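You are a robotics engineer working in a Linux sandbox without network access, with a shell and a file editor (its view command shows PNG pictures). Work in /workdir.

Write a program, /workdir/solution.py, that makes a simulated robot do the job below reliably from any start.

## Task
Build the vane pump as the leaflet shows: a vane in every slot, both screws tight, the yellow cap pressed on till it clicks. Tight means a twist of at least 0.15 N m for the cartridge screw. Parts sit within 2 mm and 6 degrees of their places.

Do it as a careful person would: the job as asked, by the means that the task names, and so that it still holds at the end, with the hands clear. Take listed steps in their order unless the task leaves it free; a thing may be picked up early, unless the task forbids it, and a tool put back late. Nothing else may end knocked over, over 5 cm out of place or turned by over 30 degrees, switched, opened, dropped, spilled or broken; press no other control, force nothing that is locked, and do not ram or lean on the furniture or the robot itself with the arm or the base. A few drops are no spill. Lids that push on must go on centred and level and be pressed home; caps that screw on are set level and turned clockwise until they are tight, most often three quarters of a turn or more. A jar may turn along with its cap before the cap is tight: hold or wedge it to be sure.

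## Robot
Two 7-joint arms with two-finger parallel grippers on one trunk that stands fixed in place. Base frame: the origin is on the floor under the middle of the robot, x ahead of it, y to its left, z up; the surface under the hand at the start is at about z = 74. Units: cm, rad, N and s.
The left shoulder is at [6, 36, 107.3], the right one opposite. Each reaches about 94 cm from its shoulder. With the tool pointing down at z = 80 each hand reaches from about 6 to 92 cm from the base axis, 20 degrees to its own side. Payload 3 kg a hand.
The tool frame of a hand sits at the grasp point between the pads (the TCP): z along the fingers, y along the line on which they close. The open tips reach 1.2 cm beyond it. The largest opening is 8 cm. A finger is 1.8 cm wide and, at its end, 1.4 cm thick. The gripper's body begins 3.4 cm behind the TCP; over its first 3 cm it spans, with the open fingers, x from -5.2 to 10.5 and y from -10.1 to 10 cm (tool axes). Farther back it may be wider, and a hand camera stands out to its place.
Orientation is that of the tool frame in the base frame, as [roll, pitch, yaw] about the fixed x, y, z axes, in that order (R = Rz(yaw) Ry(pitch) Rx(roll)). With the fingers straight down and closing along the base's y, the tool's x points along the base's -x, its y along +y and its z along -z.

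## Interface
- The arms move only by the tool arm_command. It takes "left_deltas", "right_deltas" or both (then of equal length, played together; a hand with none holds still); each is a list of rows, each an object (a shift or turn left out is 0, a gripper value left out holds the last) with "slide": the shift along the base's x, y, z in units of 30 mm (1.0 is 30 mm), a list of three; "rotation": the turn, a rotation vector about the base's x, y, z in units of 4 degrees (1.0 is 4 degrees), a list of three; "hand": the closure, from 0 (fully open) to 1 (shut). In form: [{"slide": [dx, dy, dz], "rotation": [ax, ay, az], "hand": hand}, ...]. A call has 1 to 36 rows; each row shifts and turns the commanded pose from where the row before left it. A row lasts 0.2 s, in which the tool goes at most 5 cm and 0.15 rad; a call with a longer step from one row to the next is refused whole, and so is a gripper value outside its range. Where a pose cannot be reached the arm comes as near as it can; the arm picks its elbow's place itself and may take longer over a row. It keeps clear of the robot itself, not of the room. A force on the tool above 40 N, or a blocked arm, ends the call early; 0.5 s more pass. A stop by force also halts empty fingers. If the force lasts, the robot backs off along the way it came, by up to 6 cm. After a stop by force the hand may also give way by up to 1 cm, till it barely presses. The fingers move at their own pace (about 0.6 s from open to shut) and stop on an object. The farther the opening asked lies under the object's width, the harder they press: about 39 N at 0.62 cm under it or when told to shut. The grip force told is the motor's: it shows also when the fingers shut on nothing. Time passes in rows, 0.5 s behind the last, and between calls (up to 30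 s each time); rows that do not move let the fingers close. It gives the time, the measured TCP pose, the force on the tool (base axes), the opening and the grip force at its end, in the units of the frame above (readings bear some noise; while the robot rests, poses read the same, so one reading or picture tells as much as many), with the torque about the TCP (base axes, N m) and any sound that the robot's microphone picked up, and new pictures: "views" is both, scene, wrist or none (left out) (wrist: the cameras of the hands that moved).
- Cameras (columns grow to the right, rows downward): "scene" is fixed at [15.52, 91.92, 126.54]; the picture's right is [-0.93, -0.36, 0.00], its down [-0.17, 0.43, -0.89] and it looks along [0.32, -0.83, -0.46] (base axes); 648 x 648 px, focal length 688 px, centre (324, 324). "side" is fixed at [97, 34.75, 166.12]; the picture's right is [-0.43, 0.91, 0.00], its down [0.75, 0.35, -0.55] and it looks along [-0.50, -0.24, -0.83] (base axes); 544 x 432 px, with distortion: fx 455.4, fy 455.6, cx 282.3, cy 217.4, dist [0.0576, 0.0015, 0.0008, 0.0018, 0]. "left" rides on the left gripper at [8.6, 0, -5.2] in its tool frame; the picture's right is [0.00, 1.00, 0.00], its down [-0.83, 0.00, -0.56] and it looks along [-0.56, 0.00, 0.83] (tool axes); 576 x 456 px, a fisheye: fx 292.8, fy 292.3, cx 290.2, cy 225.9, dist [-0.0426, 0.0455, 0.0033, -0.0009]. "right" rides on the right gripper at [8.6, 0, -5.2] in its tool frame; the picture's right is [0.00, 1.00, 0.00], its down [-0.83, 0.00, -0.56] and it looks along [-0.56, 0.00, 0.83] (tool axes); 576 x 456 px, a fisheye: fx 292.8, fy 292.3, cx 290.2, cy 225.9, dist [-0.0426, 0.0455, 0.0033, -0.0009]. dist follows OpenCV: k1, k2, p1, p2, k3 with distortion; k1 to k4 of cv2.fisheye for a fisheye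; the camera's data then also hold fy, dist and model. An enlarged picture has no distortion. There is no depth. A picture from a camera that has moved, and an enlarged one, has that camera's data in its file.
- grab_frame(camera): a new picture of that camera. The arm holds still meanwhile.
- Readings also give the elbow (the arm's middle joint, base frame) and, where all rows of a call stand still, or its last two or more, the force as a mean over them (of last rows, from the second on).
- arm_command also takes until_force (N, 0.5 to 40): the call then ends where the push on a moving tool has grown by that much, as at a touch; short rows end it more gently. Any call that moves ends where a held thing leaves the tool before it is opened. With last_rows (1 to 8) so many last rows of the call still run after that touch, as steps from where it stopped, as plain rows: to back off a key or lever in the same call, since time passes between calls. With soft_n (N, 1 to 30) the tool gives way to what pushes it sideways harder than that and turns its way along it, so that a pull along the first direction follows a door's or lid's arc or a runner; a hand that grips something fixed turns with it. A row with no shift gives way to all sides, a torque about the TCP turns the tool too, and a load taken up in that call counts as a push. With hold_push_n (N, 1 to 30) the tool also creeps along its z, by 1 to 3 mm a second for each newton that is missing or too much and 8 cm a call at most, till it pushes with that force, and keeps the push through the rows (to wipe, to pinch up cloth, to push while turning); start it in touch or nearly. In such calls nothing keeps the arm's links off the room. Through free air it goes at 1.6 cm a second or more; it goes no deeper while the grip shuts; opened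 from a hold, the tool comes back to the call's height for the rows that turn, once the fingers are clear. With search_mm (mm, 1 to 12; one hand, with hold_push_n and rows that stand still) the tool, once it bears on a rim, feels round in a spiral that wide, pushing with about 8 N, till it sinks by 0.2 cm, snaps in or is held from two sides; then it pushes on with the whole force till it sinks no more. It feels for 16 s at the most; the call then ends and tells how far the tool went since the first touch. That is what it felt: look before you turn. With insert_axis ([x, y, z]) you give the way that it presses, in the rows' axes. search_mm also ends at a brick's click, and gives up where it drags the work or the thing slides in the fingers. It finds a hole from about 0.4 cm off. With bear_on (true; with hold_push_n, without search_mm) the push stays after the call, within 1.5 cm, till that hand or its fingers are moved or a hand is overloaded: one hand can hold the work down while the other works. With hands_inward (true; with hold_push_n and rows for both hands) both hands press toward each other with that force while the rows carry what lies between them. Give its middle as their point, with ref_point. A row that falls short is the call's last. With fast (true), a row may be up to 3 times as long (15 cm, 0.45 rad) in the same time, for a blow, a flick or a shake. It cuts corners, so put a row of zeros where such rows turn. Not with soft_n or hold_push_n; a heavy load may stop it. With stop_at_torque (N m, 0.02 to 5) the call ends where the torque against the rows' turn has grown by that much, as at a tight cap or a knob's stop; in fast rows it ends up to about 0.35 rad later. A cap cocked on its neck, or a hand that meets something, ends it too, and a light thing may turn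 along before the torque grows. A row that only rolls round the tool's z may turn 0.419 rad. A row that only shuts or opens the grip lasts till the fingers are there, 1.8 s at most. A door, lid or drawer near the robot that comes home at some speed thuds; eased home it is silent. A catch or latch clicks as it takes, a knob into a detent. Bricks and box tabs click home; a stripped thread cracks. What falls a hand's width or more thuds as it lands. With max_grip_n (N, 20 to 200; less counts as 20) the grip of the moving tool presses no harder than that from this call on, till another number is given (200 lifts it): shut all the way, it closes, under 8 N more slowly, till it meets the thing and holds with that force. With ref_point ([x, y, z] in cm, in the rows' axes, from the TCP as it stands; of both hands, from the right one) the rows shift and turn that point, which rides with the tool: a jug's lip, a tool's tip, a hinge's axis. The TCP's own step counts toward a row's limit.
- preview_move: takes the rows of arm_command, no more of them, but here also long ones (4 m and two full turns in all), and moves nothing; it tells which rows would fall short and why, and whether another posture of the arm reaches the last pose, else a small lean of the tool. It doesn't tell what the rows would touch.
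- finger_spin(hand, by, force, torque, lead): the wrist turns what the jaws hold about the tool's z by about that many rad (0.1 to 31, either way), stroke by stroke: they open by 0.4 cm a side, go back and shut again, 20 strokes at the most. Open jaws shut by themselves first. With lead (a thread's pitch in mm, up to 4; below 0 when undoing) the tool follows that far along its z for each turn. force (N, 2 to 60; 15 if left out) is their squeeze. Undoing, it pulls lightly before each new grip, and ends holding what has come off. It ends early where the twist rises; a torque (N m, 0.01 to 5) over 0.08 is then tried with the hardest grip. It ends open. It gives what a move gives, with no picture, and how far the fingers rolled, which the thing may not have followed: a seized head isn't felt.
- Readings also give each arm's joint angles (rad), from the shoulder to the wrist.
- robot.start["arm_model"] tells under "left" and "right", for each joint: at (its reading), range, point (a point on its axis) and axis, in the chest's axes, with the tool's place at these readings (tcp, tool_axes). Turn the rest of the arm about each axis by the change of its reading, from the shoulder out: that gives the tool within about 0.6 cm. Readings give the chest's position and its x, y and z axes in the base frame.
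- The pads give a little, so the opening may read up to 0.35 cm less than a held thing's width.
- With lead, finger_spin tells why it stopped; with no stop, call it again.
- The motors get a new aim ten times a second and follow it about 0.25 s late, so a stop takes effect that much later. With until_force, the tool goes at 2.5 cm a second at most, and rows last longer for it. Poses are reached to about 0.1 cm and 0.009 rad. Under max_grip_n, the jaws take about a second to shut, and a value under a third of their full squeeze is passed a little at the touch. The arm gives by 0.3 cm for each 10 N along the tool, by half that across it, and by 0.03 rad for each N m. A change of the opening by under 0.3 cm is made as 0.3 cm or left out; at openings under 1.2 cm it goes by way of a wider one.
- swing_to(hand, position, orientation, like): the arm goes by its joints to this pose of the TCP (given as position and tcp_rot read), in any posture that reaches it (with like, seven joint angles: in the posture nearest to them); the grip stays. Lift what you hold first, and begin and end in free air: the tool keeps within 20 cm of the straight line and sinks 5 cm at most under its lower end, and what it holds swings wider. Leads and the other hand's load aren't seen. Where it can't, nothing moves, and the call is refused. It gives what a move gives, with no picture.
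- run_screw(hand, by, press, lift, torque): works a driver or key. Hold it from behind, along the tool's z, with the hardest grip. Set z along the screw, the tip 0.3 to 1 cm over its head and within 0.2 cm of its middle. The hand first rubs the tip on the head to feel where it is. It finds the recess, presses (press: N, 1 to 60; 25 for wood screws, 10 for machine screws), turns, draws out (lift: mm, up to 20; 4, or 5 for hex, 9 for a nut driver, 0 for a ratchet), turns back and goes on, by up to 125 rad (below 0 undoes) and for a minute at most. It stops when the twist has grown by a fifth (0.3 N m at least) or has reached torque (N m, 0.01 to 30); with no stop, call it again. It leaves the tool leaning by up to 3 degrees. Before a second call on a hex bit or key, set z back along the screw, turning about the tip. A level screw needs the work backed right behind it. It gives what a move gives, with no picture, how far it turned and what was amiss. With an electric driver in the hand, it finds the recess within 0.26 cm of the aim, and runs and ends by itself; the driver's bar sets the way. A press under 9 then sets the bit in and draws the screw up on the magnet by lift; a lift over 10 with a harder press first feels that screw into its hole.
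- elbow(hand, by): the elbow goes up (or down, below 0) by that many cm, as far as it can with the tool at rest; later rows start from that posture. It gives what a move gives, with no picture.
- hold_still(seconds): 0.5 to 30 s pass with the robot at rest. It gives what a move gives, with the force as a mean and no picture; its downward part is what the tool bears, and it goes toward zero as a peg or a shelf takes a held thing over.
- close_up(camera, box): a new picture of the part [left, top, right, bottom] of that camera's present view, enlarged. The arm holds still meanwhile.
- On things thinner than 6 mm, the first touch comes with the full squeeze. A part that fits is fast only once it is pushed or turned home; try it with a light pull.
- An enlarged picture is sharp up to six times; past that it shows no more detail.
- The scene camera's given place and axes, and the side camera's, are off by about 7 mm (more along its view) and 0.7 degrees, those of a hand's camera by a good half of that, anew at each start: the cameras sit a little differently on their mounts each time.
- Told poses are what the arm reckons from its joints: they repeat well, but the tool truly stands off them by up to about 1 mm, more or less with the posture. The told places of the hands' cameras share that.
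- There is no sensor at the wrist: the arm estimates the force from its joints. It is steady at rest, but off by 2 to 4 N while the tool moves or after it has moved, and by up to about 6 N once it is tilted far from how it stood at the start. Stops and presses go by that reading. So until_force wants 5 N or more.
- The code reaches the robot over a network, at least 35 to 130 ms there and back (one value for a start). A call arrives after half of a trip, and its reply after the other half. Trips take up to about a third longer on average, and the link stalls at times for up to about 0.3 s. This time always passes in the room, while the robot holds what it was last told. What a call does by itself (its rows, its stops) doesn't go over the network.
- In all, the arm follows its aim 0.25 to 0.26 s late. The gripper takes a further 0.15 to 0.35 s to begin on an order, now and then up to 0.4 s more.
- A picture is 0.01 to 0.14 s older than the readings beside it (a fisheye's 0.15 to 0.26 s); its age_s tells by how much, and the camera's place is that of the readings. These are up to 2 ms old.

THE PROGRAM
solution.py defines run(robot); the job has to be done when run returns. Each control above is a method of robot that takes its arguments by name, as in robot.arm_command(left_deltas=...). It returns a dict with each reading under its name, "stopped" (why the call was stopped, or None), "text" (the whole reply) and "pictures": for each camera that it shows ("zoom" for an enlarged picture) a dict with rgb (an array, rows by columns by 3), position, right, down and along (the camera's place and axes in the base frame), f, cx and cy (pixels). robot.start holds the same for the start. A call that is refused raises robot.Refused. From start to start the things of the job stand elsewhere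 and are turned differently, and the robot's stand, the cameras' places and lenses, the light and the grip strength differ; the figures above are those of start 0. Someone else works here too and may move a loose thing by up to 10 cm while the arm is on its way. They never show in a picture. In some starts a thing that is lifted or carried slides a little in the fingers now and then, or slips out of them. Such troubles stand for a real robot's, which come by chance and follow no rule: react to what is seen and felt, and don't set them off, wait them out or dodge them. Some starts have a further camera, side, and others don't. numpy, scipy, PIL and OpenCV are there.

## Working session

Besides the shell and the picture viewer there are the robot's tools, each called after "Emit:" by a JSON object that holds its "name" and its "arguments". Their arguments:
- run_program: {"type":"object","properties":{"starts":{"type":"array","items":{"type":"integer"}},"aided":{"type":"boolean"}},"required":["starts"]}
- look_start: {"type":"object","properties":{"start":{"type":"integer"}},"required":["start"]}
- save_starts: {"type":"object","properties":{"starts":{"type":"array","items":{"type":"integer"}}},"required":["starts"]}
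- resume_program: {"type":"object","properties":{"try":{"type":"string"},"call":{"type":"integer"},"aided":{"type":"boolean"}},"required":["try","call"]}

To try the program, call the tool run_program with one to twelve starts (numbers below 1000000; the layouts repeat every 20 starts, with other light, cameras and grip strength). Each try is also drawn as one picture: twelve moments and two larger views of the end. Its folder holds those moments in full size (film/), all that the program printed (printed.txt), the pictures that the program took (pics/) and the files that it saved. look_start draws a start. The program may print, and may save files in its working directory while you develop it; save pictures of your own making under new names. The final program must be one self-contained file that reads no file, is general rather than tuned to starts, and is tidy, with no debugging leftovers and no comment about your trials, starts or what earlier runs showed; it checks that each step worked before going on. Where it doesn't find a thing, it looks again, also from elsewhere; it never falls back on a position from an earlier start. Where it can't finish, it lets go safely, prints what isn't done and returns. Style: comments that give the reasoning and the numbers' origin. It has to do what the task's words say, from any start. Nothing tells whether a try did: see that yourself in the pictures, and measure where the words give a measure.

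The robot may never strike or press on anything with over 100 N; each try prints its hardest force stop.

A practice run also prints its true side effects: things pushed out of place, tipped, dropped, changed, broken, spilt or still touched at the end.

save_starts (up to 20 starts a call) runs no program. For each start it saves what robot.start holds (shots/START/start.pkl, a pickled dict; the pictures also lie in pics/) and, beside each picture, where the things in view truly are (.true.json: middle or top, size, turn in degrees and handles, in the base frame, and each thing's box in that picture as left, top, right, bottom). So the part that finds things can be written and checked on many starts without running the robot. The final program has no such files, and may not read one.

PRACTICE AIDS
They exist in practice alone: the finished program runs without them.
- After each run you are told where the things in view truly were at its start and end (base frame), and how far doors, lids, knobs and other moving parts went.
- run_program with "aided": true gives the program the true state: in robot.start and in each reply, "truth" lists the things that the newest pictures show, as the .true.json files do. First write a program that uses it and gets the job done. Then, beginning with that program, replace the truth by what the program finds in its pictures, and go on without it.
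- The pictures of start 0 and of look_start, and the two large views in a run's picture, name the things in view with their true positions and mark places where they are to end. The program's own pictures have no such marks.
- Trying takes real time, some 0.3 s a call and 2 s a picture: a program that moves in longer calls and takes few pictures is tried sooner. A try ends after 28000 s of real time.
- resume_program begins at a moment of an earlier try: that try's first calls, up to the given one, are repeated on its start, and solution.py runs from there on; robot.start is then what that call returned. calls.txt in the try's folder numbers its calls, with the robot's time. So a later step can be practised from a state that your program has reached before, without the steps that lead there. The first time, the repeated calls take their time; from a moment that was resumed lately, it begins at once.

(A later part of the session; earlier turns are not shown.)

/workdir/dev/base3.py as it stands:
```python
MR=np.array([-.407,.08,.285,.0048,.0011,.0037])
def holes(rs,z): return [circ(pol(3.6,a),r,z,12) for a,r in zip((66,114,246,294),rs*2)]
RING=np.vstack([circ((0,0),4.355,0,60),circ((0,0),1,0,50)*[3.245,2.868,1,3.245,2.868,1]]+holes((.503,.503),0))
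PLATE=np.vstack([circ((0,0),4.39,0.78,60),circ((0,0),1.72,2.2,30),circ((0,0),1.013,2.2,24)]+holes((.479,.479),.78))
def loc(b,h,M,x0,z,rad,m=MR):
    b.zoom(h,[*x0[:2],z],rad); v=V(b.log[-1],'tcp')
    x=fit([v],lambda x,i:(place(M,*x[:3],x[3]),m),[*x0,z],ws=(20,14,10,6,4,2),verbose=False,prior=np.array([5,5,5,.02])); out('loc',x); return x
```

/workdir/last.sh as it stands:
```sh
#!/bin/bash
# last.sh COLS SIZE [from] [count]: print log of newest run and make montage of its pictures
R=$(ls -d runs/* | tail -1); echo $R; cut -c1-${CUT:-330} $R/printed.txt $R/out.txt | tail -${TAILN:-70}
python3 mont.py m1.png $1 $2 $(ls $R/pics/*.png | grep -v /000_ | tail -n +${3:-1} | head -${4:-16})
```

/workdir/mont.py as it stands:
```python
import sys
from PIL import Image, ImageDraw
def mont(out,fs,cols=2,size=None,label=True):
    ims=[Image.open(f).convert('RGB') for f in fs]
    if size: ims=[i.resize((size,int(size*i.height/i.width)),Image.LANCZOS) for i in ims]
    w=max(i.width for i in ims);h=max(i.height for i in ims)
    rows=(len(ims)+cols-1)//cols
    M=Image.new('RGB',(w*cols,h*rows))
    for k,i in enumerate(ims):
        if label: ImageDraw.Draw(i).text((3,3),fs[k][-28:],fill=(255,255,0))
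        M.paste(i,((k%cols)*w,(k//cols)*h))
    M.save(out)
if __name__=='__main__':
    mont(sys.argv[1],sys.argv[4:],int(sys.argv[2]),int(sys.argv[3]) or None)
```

```bash
cd /workdir; sed -i 's/cut -c1-330/cut -c1-${CUT:-330}/' last.sh; CUT=900 ./last.sh 5 400 1 15
```

```text
runs/009_start0
 t=2.0 p=[ 34.94  54.99 112.02] e=[-0.06 -0.01  0.02] r=[-0.001 -0.002 -0.   ] F=[2.2, 0.1, 0.1] T=[-0.08, 0.38, -0.07] o=8.0 g=0.1 stop=None
 t=3.5 p=[ 57.96   2.04 100.02] e=[-0.04  0.04  0.02] r=[ 0.001  0.006 -0.003] F=[1.1, -2.9, 1.3] T=[0.27, 0.04, -0.07] o=8.0 g=0.1 stop=None
 t=5.7 p=[ 49.96  -9.94 100.01] e=[-0.04  0.06  0.01] r=[ 0.007 -0.005  0.002] F=[-1.4, -3.4, -1.2] T=[0.35, -0.2, -0.18] o=2.48 g=0.1 stop=None
{'stopped': None, 'text': 'right hand would fall short: row 2, 3, 4 (row 2: the arm is stretched; short by 3.6 cm and 0.0 rad; another posture of the arm reaches the last pose)', 'right hand would fall short': 'row 2, 3, 4 (row 2: the arm is stretched; short by 3.6 cm and 0.0 rad; another posture of the arm reaches the last pose)', 'pictures': {}}
{'stopped': None, 'text': 'every row is in reach', 'every row is in reach': '', 'pictures': {}}
0.6898000447336079
 t=7.8 p=[ 65.71 -12.39  87.29] e=[ 0.03 -0.   -0.01] r=[ 0.004  0.004 -0.   ] F=[0.5, -1.4, 0.1] T=[0.13, -0.1, -0.11] o=2.48 g=0.1 stop=None
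 t=9.9 p=[ 65.65 -12.4   83.3 ] e=[-0.03 -0.01  0.  ] r=[-0.002 -0.002 -0.002] F=[-1.6, -4.4, 0.6] T=[0.34, -0.22, -0.23] o=2.48 g=0.1 stop=None
 t=11.0 p=[ 65.67 -12.34  82.65] e=[-0.01  0.05  6.35] r=[-0.001 -0.003  0.   ] F=[-2.3, -2.6, 1.9] T=[0.21, -0.44, -0.11] o=2.48 g=0.0 stop=stopped in row 2 (right hand): the force on the tool passed its limit 
    >> ['stops so far: 1, the hardest at 40 N']
 t=12.8 p=[ 65.76 -12.28  81.93] e=[0.08 0.11 6.63] r=[ 0.002 -0.006 -0.002] F=[-0.9, -2.9, 0.1] T=[0.16, -0.25, -0.28] o=2.48 g=0.1 stop=stopped in row 6 (right hand): the force on the tool changed by as muc
    >> ['stops so far: 1, the hardest at 40 N']
grip t=14.5 p=[ 65.66 -12.37  81.96] e=[-0.1  -0.09  0.03] r=[-0.001  0.004 -0.001] F=[-0.9, -3.3, 0.5] T=[0.13, -0.25, -0.18] o=0.0 g=30.3 stop=None
    >> ['stops so far: 1, the hardest at 40 N']
 t=16.9 p=[ 65.49 -12.46  93.92] e=[-0.27 -0.18 -2.01] r=[-0.001  0.004  0.001] F=[-1.4, -5.0, -0.6] T=[0.24, -0.29, -0.19] o=0.0 g=30.8 stop=None
    >> ['stops so far: 1, the hardest at 40 N']
 t=20.6 p=[50.24 17.23 91.98] e=[-0.01  0.07 -0.02] r=[-0.005  0.002 -0.003] F=[2.9, -3.2, 2.0] T=[0.27, 0.16, 0.21] o=0.0 g=30.2 stop=None
    >> ['stops so far: 1, the hardest at 40 N']
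```

View /workdir/m1.png

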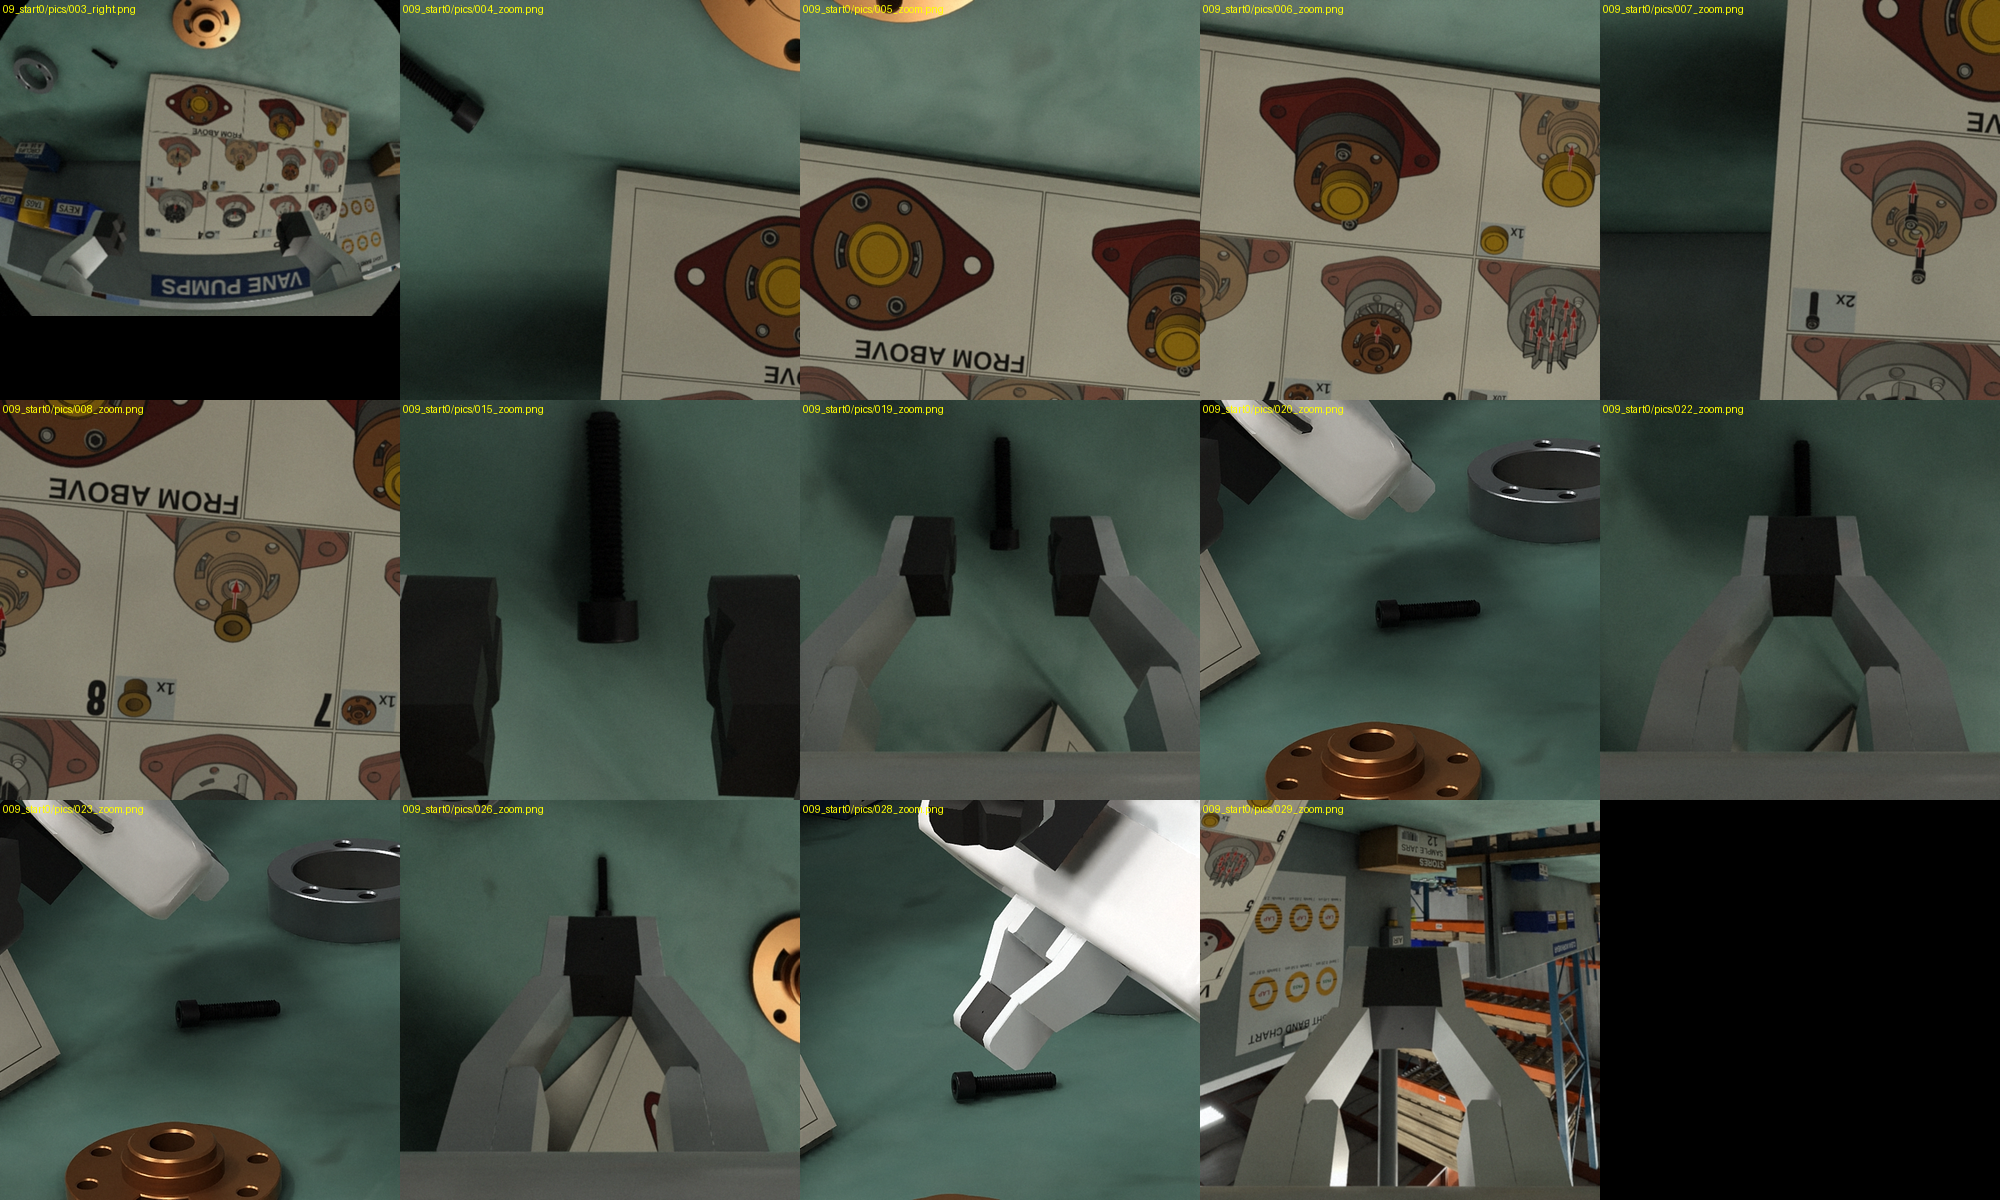

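```bash
cd /workdir; ls; ls dev runs; cat mk.sh last.sh; wc -l dev/*.py
```

```text
dev
last.sh
m1.png
m2.png
m3.png
mk.sh
mont.py
pics
runs
shots
solution.py
start0
summ.py
dev:
a1.py
a2.py
a3.py
a4.py
a5.py
a6.py
a7.py
a8.py
a9.py
base.py
base2.py
base3.py
e1.py
e2.py
e3.py
e4.py
e5.py
fit.py
geo1.pkl
geo2.pkl

runs:
002_start0
003_start0
004_start0
005_start0
006_start0
007_start0
008_start0
009_start0
mk () 
{ 
    ( cat dev/base.py;
    tail -n +3 dev/fit.py;
    cat dev/base2.py dev/base3.py $1 ) > solution.py
}
mk $1
#!/bin/bash
# last.sh COLS SIZE [from] [count]: print log of newest run and make montage of its pictures
R=$(ls -d runs/* | tail -1); echo $R; cut -c1-${CUT:-330} $R/printed.txt $R/out.txt | tail -${TAILN:-70}
python3 mont.py m1.png $1 $2 $(ls $R/pics/*.png | grep -v /000_ | tail -n +${3:-1} | head -${4:-16})
   15 dev/a1.py
   18 dev/a2.py
    9 dev/a3.py
   36 dev/a4.py
   19 dev/a5.py
    8 dev/a6.py
    5 dev/a7.py
   15 dev/a8.py
   23 dev/a9.py
   48 dev/base.py
   33 dev/base2.py
    7 dev/base3.py
   17 dev/e1.py
   27 dev/e2.py
   13 dev/e3.py
   20 dev/e4.py
   20 dev/e5.py
   70 dev/fit.py
  403 total
```

```bash
cd /workdir; cat dev/base.py dev/base2.py dev/base3.py dev/fit.py dev/a4.py
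```

```text
import numpy as np, cv2, pickle, time
from scipy.spatial.transform import Rotation as Rot
def rpy(a): return Rot.from_euler('xyz',a).as_matrix()
def rv(v): return Rot.from_rotvec(v).as_matrix()
def lg(R): return Rot.from_matrix(R).as_rotvec()
DOWN=np.diag([-1.,1,-1])
def down(yaw,tilt=0): return rv([0,0,yaw])@rv([0,tilt,0])@DOWN
CAMP=np.array([8.6,0,-5.2])
class B:
    def __init__(s,robot):
        s.r=robot; s.last=robot.start; s.log=[]
    def pose(s,h): return np.array(s.last[h+'_position'],float),rpy(s.last[h+'_tcp_rot'])
    def upd(s,r):
        if 'left_position' in r: s.last=r
        return r
    def move(s,h,p,R=None,hand=None,step=4.0,rest=0,**kw):
        p0,R0=s.pose(h)
        if R is None: R=R0
        d=np.array(p)-p0; w=lg(R@R0.T)
        n=max(1,int(np.ceil(max(np.linalg.norm(d)/step,np.linalg.norm(w)/0.14))))
        rows=[dict(slide=list(d/n/3),rotation=list(np.degrees(w)/n/4)) for i in range(n)]+[dict() for i in range(rest)]
        if hand is not None: rows[0]['hand']=hand
        for i in range(0,len(rows),36):
            r=s.upd(s.r.arm_command(**{h+'_deltas':rows[i:i+36]},**kw))
            if r['stopped']: print('STOP',r['stopped']); break
        p1,R1=s.pose(h)
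        print('move',h,np.round(p,2),'err',np.round(p1-p,3),np.round(lg(R1@R.T),4),'F',s.last[h+'_ft_force'],'o',s.last[h+'_opening'],'t',s.last['time_s'])
        return r
    def px(s,h,X):
        p,R=s.pose(h); q=R.T@(np.array(X)-p)-CAMP
        c=np.array([[0,1,0],[-.8268,0,-.5624],[-.5624,0,.8268]])@q
        r=np.hypot(c[0],c[1]); t=np.arctan2(r,c[2]); td=t*(1-.0426*t**2+.0455*t**4+.0033*t**6-.0009*t**8)
        return 290.2+292.8*td*c[0]/max(r,1e-9),225.9+292.3*td*c[1]/max(r,1e-9),np.linalg.norm(c)
    def zoom(s,h,X,rad,tag=''):
        u,v,d=s.px(h,X); a=max(48,293*rad/d)
        u=np.clip(u,a,576-a); v=np.clip(v,a,456-a)
        r=s.r.close_up(camera=h,box=[int(u-a),int(v-a),int(u-a)+int(2*a),int(v-a)+int(2*a)])
        s.log.append(dict(tag=tag,h=h,pose=s.pose(h),pic=r['pictures']['zoom'],joints=s.last[h+'_joint angles'],open=s.last[h+'_opening']))
        return r
    def full(s,h,tag=''):
        r=s.r.grab_frame(camera=h)
        s.log.append(dict(tag=tag,h=h,pose=s.pose(h) if h in('left','right') else None,pic=r['pictures'][h]))
        return r
    def aim(s,h,X,yaw,dist,tilt=0,off=0):
        R=down(yaw,tilt); a=np.radians(34.2)-off
        p=np.array(X)-R@(CAMP+dist*np.array([-np.sin(a),0,np.cos(a)]))
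        return s.move(h,p,R,rest=1)
    def save(s): pickle.dump(s.log,open('log.pkl','wb'))
def out(*a): print(*a,file=open('out.txt','a'))
class C(B):
    def __init__(s,robot):
        B.__init__(s,robot); s.cmd={h:s.pose(h) for h in('left','right')}
    def st(s,h,tag=''):
        p,R=s.pose(h); c,Rc=s.cmd[h]; l=s.last
        out(f"{tag} t={l['time_s']} p={p} e={np.round(p-c,2)} r={np.round(lg(R@Rc.T),3)} F={l[h+'_ft_force']} T={l[h+'_ft_torque']} o={l[h+'_opening']} g={l[h+'_gripper_force']} stop={str(l['stopped'])[:70]}")
        ex=[x for x in l['text'].split('\n') if not x.startswith(('left','right','chest','time_s','stopped in'))]
        if ex: out('    >>',ex)
    def go(s,h,p=None,R=None,hand=None,step=4.0,rest=0,tag='',rstep=.14,q=False,**kw):
        p0,R0=s.cmd[h]
        if R is None: R=R0
        p=p0 if p is None else np.array(p,float)
        d=p-p0; w=lg(R@R0.T)
        n=max(1,int(np.ceil(max(np.linalg.norm(d)/step,np.linalg.norm(w)/rstep))))
        rows=[dict(slide=list(d/n/3),rotation=list(np.degrees(w)/n/4)) for i in range(n)]+[dict() for i in range(rest)]
        if hand is not None: rows[0]['hand']=hand
        for i in range(0,len(rows),36):
            r=s.upd(s.r.arm_command(**{h+'_deltas':rows[i:i+36]},**kw))
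            if r['stopped']: break
        s.cmd[h]=(p,R)
        if not q or r['stopped']: s.st(h,tag)
        if r['stopped'] or np.linalg.norm(s.pose(h)[0]-p)>.5 or 'hold_push_n' in kw: s.cmd[h]=s.pose(h)
        return r
    def by(s,h,d,**kw): return s.go(h,s.cmd[h][0]+d,**kw)
    def grip(s,h,w,**kw): return s.go(h,hand=1-w/8,tag='grip',**kw)
    def scene(s,X,rad=5,cam='scene'):
        c=s.sc if hasattr(s,'sc') else dict(position=np.array([15.52, 91.92, 126.54]),right=np.array([-0.9321, -0.3621, 0.0]),down=np.array([-0.1656, 0.4263, -0.8893]),along=np.array([0.322, -0.829, -0.4573]),f=688.4)
        d=np.array(X)-c['position']; z=d@c['along']; u=324+c['f']*(d@c['right'])/z; v=324+c['f']*(d@c['down'])/z; a=max(50,c['f']*rad/z)
        s.r.close_up(camera='scene',box=[int(u-a),int(v-a),int(u+a),int(v+a)])
    def wrist(s,h,d=(0,0,-1.5),rad=3,tag=''): s.zoom(h,s.pose(h)[0]+d,rad,tag)
BX=np.array([47.12,15.39]); BA=1.6653+0.002
def bp(r,a,z): return np.array([BX[0]+r*np.cos(BA+np.radians(a)),BX[1]+r*np.sin(BA+np.radians(a)),z])
MR=np.array([-.407,.08,.285,.0048,.0011,.0037])
def holes(rs,z): return [circ(pol(3.6,a),r,z,12) for a,r in zip((66,114,246,294),rs*2)]
RING=np.vstack([circ((0,0),4.355,0,60),circ((0,0),1,0,50)*[3.245,2.868,1,3.245,2.868,1]]+holes((.503,.503),0))
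PLATE=np.vstack([circ((0,0),4.39,0.78,60),circ((0,0),1.72,2.2,30),circ((0,0),1.013,2.2,24)]+holes((.479,.479),.78))
def loc(b,h,M,x0,z,rad,m=MR):
    b.zoom(h,[*x0[:2],z],rad); v=V(b.log[-1],'tcp')
    x=fit([v],lambda x,i:(place(M,*x[:3],x[3]),m),[*x0,z],ws=(20,14,10,6,4,2),verbose=False,prior=np.array([5,5,5,.02])); out('loc',x); return x
import sys; sys.path.insert(0,'/workdir/dev')
from base import *
from scipy.ndimage import map_coordinates
from scipy.optimize import least_squares
np.set_printoptions(precision=4,suppress=True,linewidth=150)
N=np.array([[0,1,0],[-.8268,0,-.5624],[-.5624,0,.8268]]).T
N=Rot.from_matrix(N).as_matrix()
class V:
    def __init__(s,e,src='cam'):
        c=e['pic']; s.rgb=c['rgb']; s.f,s.cx,s.cy=c['f'],c['cx'],c['cy']; s.tag=e['tag']; s.e=e
        s.g=cv2.GaussianBlur(np.sqrt(s.rgb.astype(np.float32)+4),(0,0),1.0)
        if src=='cam':
            C=Rot.from_matrix(np.array([c['right'],c['down'],c['along']]).T).as_matrix(); s.R=C@N.T; s.p=c['position']-s.R@CAMP
        else: s.p,s.R=e['pose']
    def cam(s,m): return s.p+s.R@(CAMP+m[:3]), s.R@rv(m[3:])@N
    def proj(s,X,m):
        o,C=s.cam(m); q=(X-o)@C
        return q[...,:2]/q[...,2:]*s.f+[s.cx-.5,s.cy-.5]
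    def back(s,uv,z,m):
        o,C=s.cam(m); uv=np.array(uv,float)
        d=np.concatenate([(uv-[s.cx-.5,s.cy-.5])/s.f,np.ones(uv.shape[:-1]+(1,))],-1)@C.T
        return o+d*((z-o[2])/d[...,2:])
    def rect(s,c,z,half,m,yaw=0,n=600):
        a=np.linspace(-half,half,n); x,y=np.meshgrid(a,-a)
        X=np.stack([c[0]+x*np.cos(yaw)-y*np.sin(yaw),c[1]+x*np.sin(yaw)+y*np.cos(yaw),z+0*x],-1)
        uv=s.proj(X,m).astype(np.float32)
        return cv2.remap(s.rgb,uv[...,0],uv[...,1],cv2.INTER_CUBIC)
def circ(c,r,z,n=24,a0=0,a1=2*np.pi):
    a=a0+(np.arange(n)+.5)/n*(a1-a0)
    return np.stack([c[0]+r*np.cos(a),c[1]+r*np.sin(a),z+0*a,-np.sin(a),np.cos(a),0*a],1)
def seg(a,b,n=6):
    a=np.array(a,float);b=np.array(b,float);t=(np.arange(n)[:,None]+.7)/(n+.4)
    return np.hstack([a+t*(b-a),np.tile((b-a)/np.linalg.norm(b-a),(n,1))])
def place(M,x,y,yaw,z=0):
    R=rv([0,0,yaw]); return np.hstack([M[:,:3]@R.T+[x,y,z],M[:,3:]@R.T])
def search(v,M,m,w):
    uv=v.proj(M[:,:3],m); t=v.proj(M[:,:3]+.01*M[:,3:],m)-uv; t/=np.linalg.norm(t,axis=1)[:,None]; n=t[:,::-1]*[1,-1]
    k=np.arange(-w-1,w+1.1,.5); P=uv[:,None]+k[None,:,None]*n[:,None]
    pr=sum(cv2.remap(v.g,(P[...,0]+j*t[:,:1]).astype(np.float32),(P[...,1]+j*t[:,1:]).astype(np.float32),cv2.INTER_LINEAR,borderMode=cv2.BORDER_REPLICATE) for j in(-1.5,0,1.5))/3
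    g=np.linalg.norm(pr[:,2:]-pr[:,:-2],axis=2); k=k[1:-1]
    pk=(g[:,1:-1]>=g[:,:-2])&(g[:,1:-1]>g[:,2:])
    sc=np.where(pk,np.minimum(g[:,1:-1],.6)*np.exp(-.5*(k[1:-1]/(w*.6))**2),0); i=sc.argmax(1)+1; r=np.arange(len(i))
    a,b,c=g[r,i-1],g[r,i],g[r,i+1]; d=k[i]+.25*(a-c)/np.minimum(a-2*b+c,-1e-9)
    ok=(sc.max(1)>0)&(b>.15)&(uv.min(1)>3)&(uv.max(1)<572)
    return uv+np.where(ok,d,0)[:,None]*n,n,ok*np.minimum(b/.6,1)
def fit(views,model,x0,ws=(12,8,5,3,2,2),prior=None,verbose=True):
    "model(x,i)->(M,m)"
    x=np.array(x0,float)
    for w in ws:
        T=[search(v,*model(x,i),w) for i,v in enumerate(views)]
        def res(x):
            o=[]
            for i,v in enumerate(views):
                M,m=model(x,i); e,n,wt=T[i]; o.append(((v.proj(M[:,:3],m)-e)*n).sum(1)*wt)
            if prior is not None: o.append((x-x0)/prior)
            return np.concatenate(o)
        s=least_squares(res,x,loss='cauchy',f_scale=max(w/4,.5),max_nfev=8,x_scale='jac'); x=s.x
    r=s.fun[s.fun!=0]
    if verbose: print('median',np.median(abs(r)),'n',len(r),'of',len(s.fun),'inl',np.mean(abs(r)<.7))
    return x
def draw(v,M,m,sc=1,gam=1):
    im=cv2.resize((255*(v.rgb/255.)**gam).astype(np.uint8),None,fx=sc,fy=sc,interpolation=cv2.INTER_CUBIC)
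    for u in (v.proj(M[:,:3],m)+.5)*sc-.5: cv2.circle(im,(int(u[0]*16),int(u[1]*16)),12,(0,255,0),-1,cv2.LINE_AA,4)
    return im
def show(ims,cols,f='/workdir/m1.png'):
    h=max(i.shape[0] for i in ims);w=max(i.shape[1] for i in ims)
    M=np.zeros((h*((len(ims)+cols-1)//cols),w*cols,3),np.uint8)
    for k,i in enumerate(ims): M[k//cols*h:k//cols*h+i.shape[0],k%cols*w:k%cols*w+i.shape[1]]=i
    cv2.imwrite(f,M[...,::-1])
def pol(r,a): return np.array([r*np.cos(np.radians(a)),r*np.sin(np.radians(a))])
from fit import *
L=pickle.load(open('runs/003_start0/log.pkl','rb'))
P=dict(mx=0,my=0.1,mz=0.15,rx=0.0014,ry=0.0154,rz=0.011,
 bx=47.1,by=15.4,ba=np.radians(95),bz=77.6,bR=4.5,hr=3.6,ha=66,b1=.48,b2=.42,st=81.8,sr=.5,pi=2.02,po=2.55,pa=15,
 px=59.9,py=2.6,pyaw=np.radians(-75),pz=74.7,pR=4.37,ph=.48,hubr=1.75,hubi=1.03,pt=76.2,
 cx=64.2,cy=-28,ca=np.radians(-173),cz=76.2,cR=4.33,ch=.51,cA=3.27,cB=2.9,
 ox=35.2,oy=7.3,oa=np.radians(-154.5),oz=76.2,oR=2.65,sw=.3,si=1.35,dr=.92,df=.72)
K=list(P)
def holes(p,rs,z): return [circ(pol(p['hr'],a),r,z,12) for a,r in zip((p['ha'],180-p['ha'],180+p['ha'],-p['ha']),rs*2)]
def mod(x,i):
    p=dict(zip(K,x)); m=x[:6]; t=L[i]['tag']
    if t=='body':
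        z=p['bz']; M=[circ((0,0),p['bR'],z,60),circ((0,0),p['sr'],p['st'],16)]+holes(p,(p['b1'],p['b2']),z)
        for a in(45,135,225,315):
            a0,a1=a-p['pa'],a+p['pa']
            M+=[circ((0,0),r,z,6,np.radians(a0),np.radians(a1)) for r in(p['pi'],p['po'])]+[seg([*pol(p['pi'],b),z],[*pol(p['po'],b),z],3) for b in(a0,a1)]
        return place(np.vstack(M),p['bx'],p['by'],p['ba']),m
    if t=='plate':
        z=p['pz']; M=[circ((0,0),p['pR'],z,60),circ((0,0),p['hubr'],p['pt'],30),circ((0,0),p['hubi'],p['pt'],24)]+holes(p,(p['ph'],p['ph']),z)
        return place(np.vstack(M),p['px'],p['py'],p['pyaw']),m
    if t=='ring':
        z=p['cz']; E=circ((0,0),1,z,50)*[p['cA'],p['cB'],1,p['cA'],p['cB'],1]
        M=[circ((0,0),p['cR'],z,60),E]+holes(p,(p['ch'],p['ch']),z)
        return place(np.vstack(M),p['cx'],p['cy'],p['ca']),m
    if t=='rotor':
        z=p['oz']; w=p['sw']; M=[]
        one=np.vstack([seg([p['si'],w,z],[2.6,w,z],5),seg([p['si'],-w,z],[2.6,-w,z],5),seg([p['si'],-w,z],[p['si'],w,z],3),circ((0,0),p['oR'],z,4,.15,.48)])
        M=[place(one,0,0,k*np.pi/5) for k in range(10)]+[circ((0,0),p['dr'],z,8,a-.8,a+.8) for a in(0,np.pi)]+[seg([-.5,s*p['df'],z],[.5,s*p['df'],z],6) for s in(1,-1)]
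        return place(np.vstack(M),p['ox'],p['oy'],p['oa']),m
for src in('tcp','cam'):
    Vs=[V(e,src) for e in L[:16]]
    x0=np.array([P[k] for k in K]); pr=np.array([.5 if k not in('cz','oz','pt','st') else .002 for k in K]); pr[K.index('ha')]=2; pr[K.index('pa')]=2
    x=fit(Vs,mod,x0,ws=(14,14,10,8,5,4,3,2),prior=pr)
    print(src,{k:round(float(v),3) for k,v in zip(K,x)})
show([draw(Vs[i],*mod(x,i),gam=.6) for i in(0,4,8,11,14,15)],3)
pickle.dump(dict(zip(K,x)),open('dev/geo1.pkl','wb'))
```

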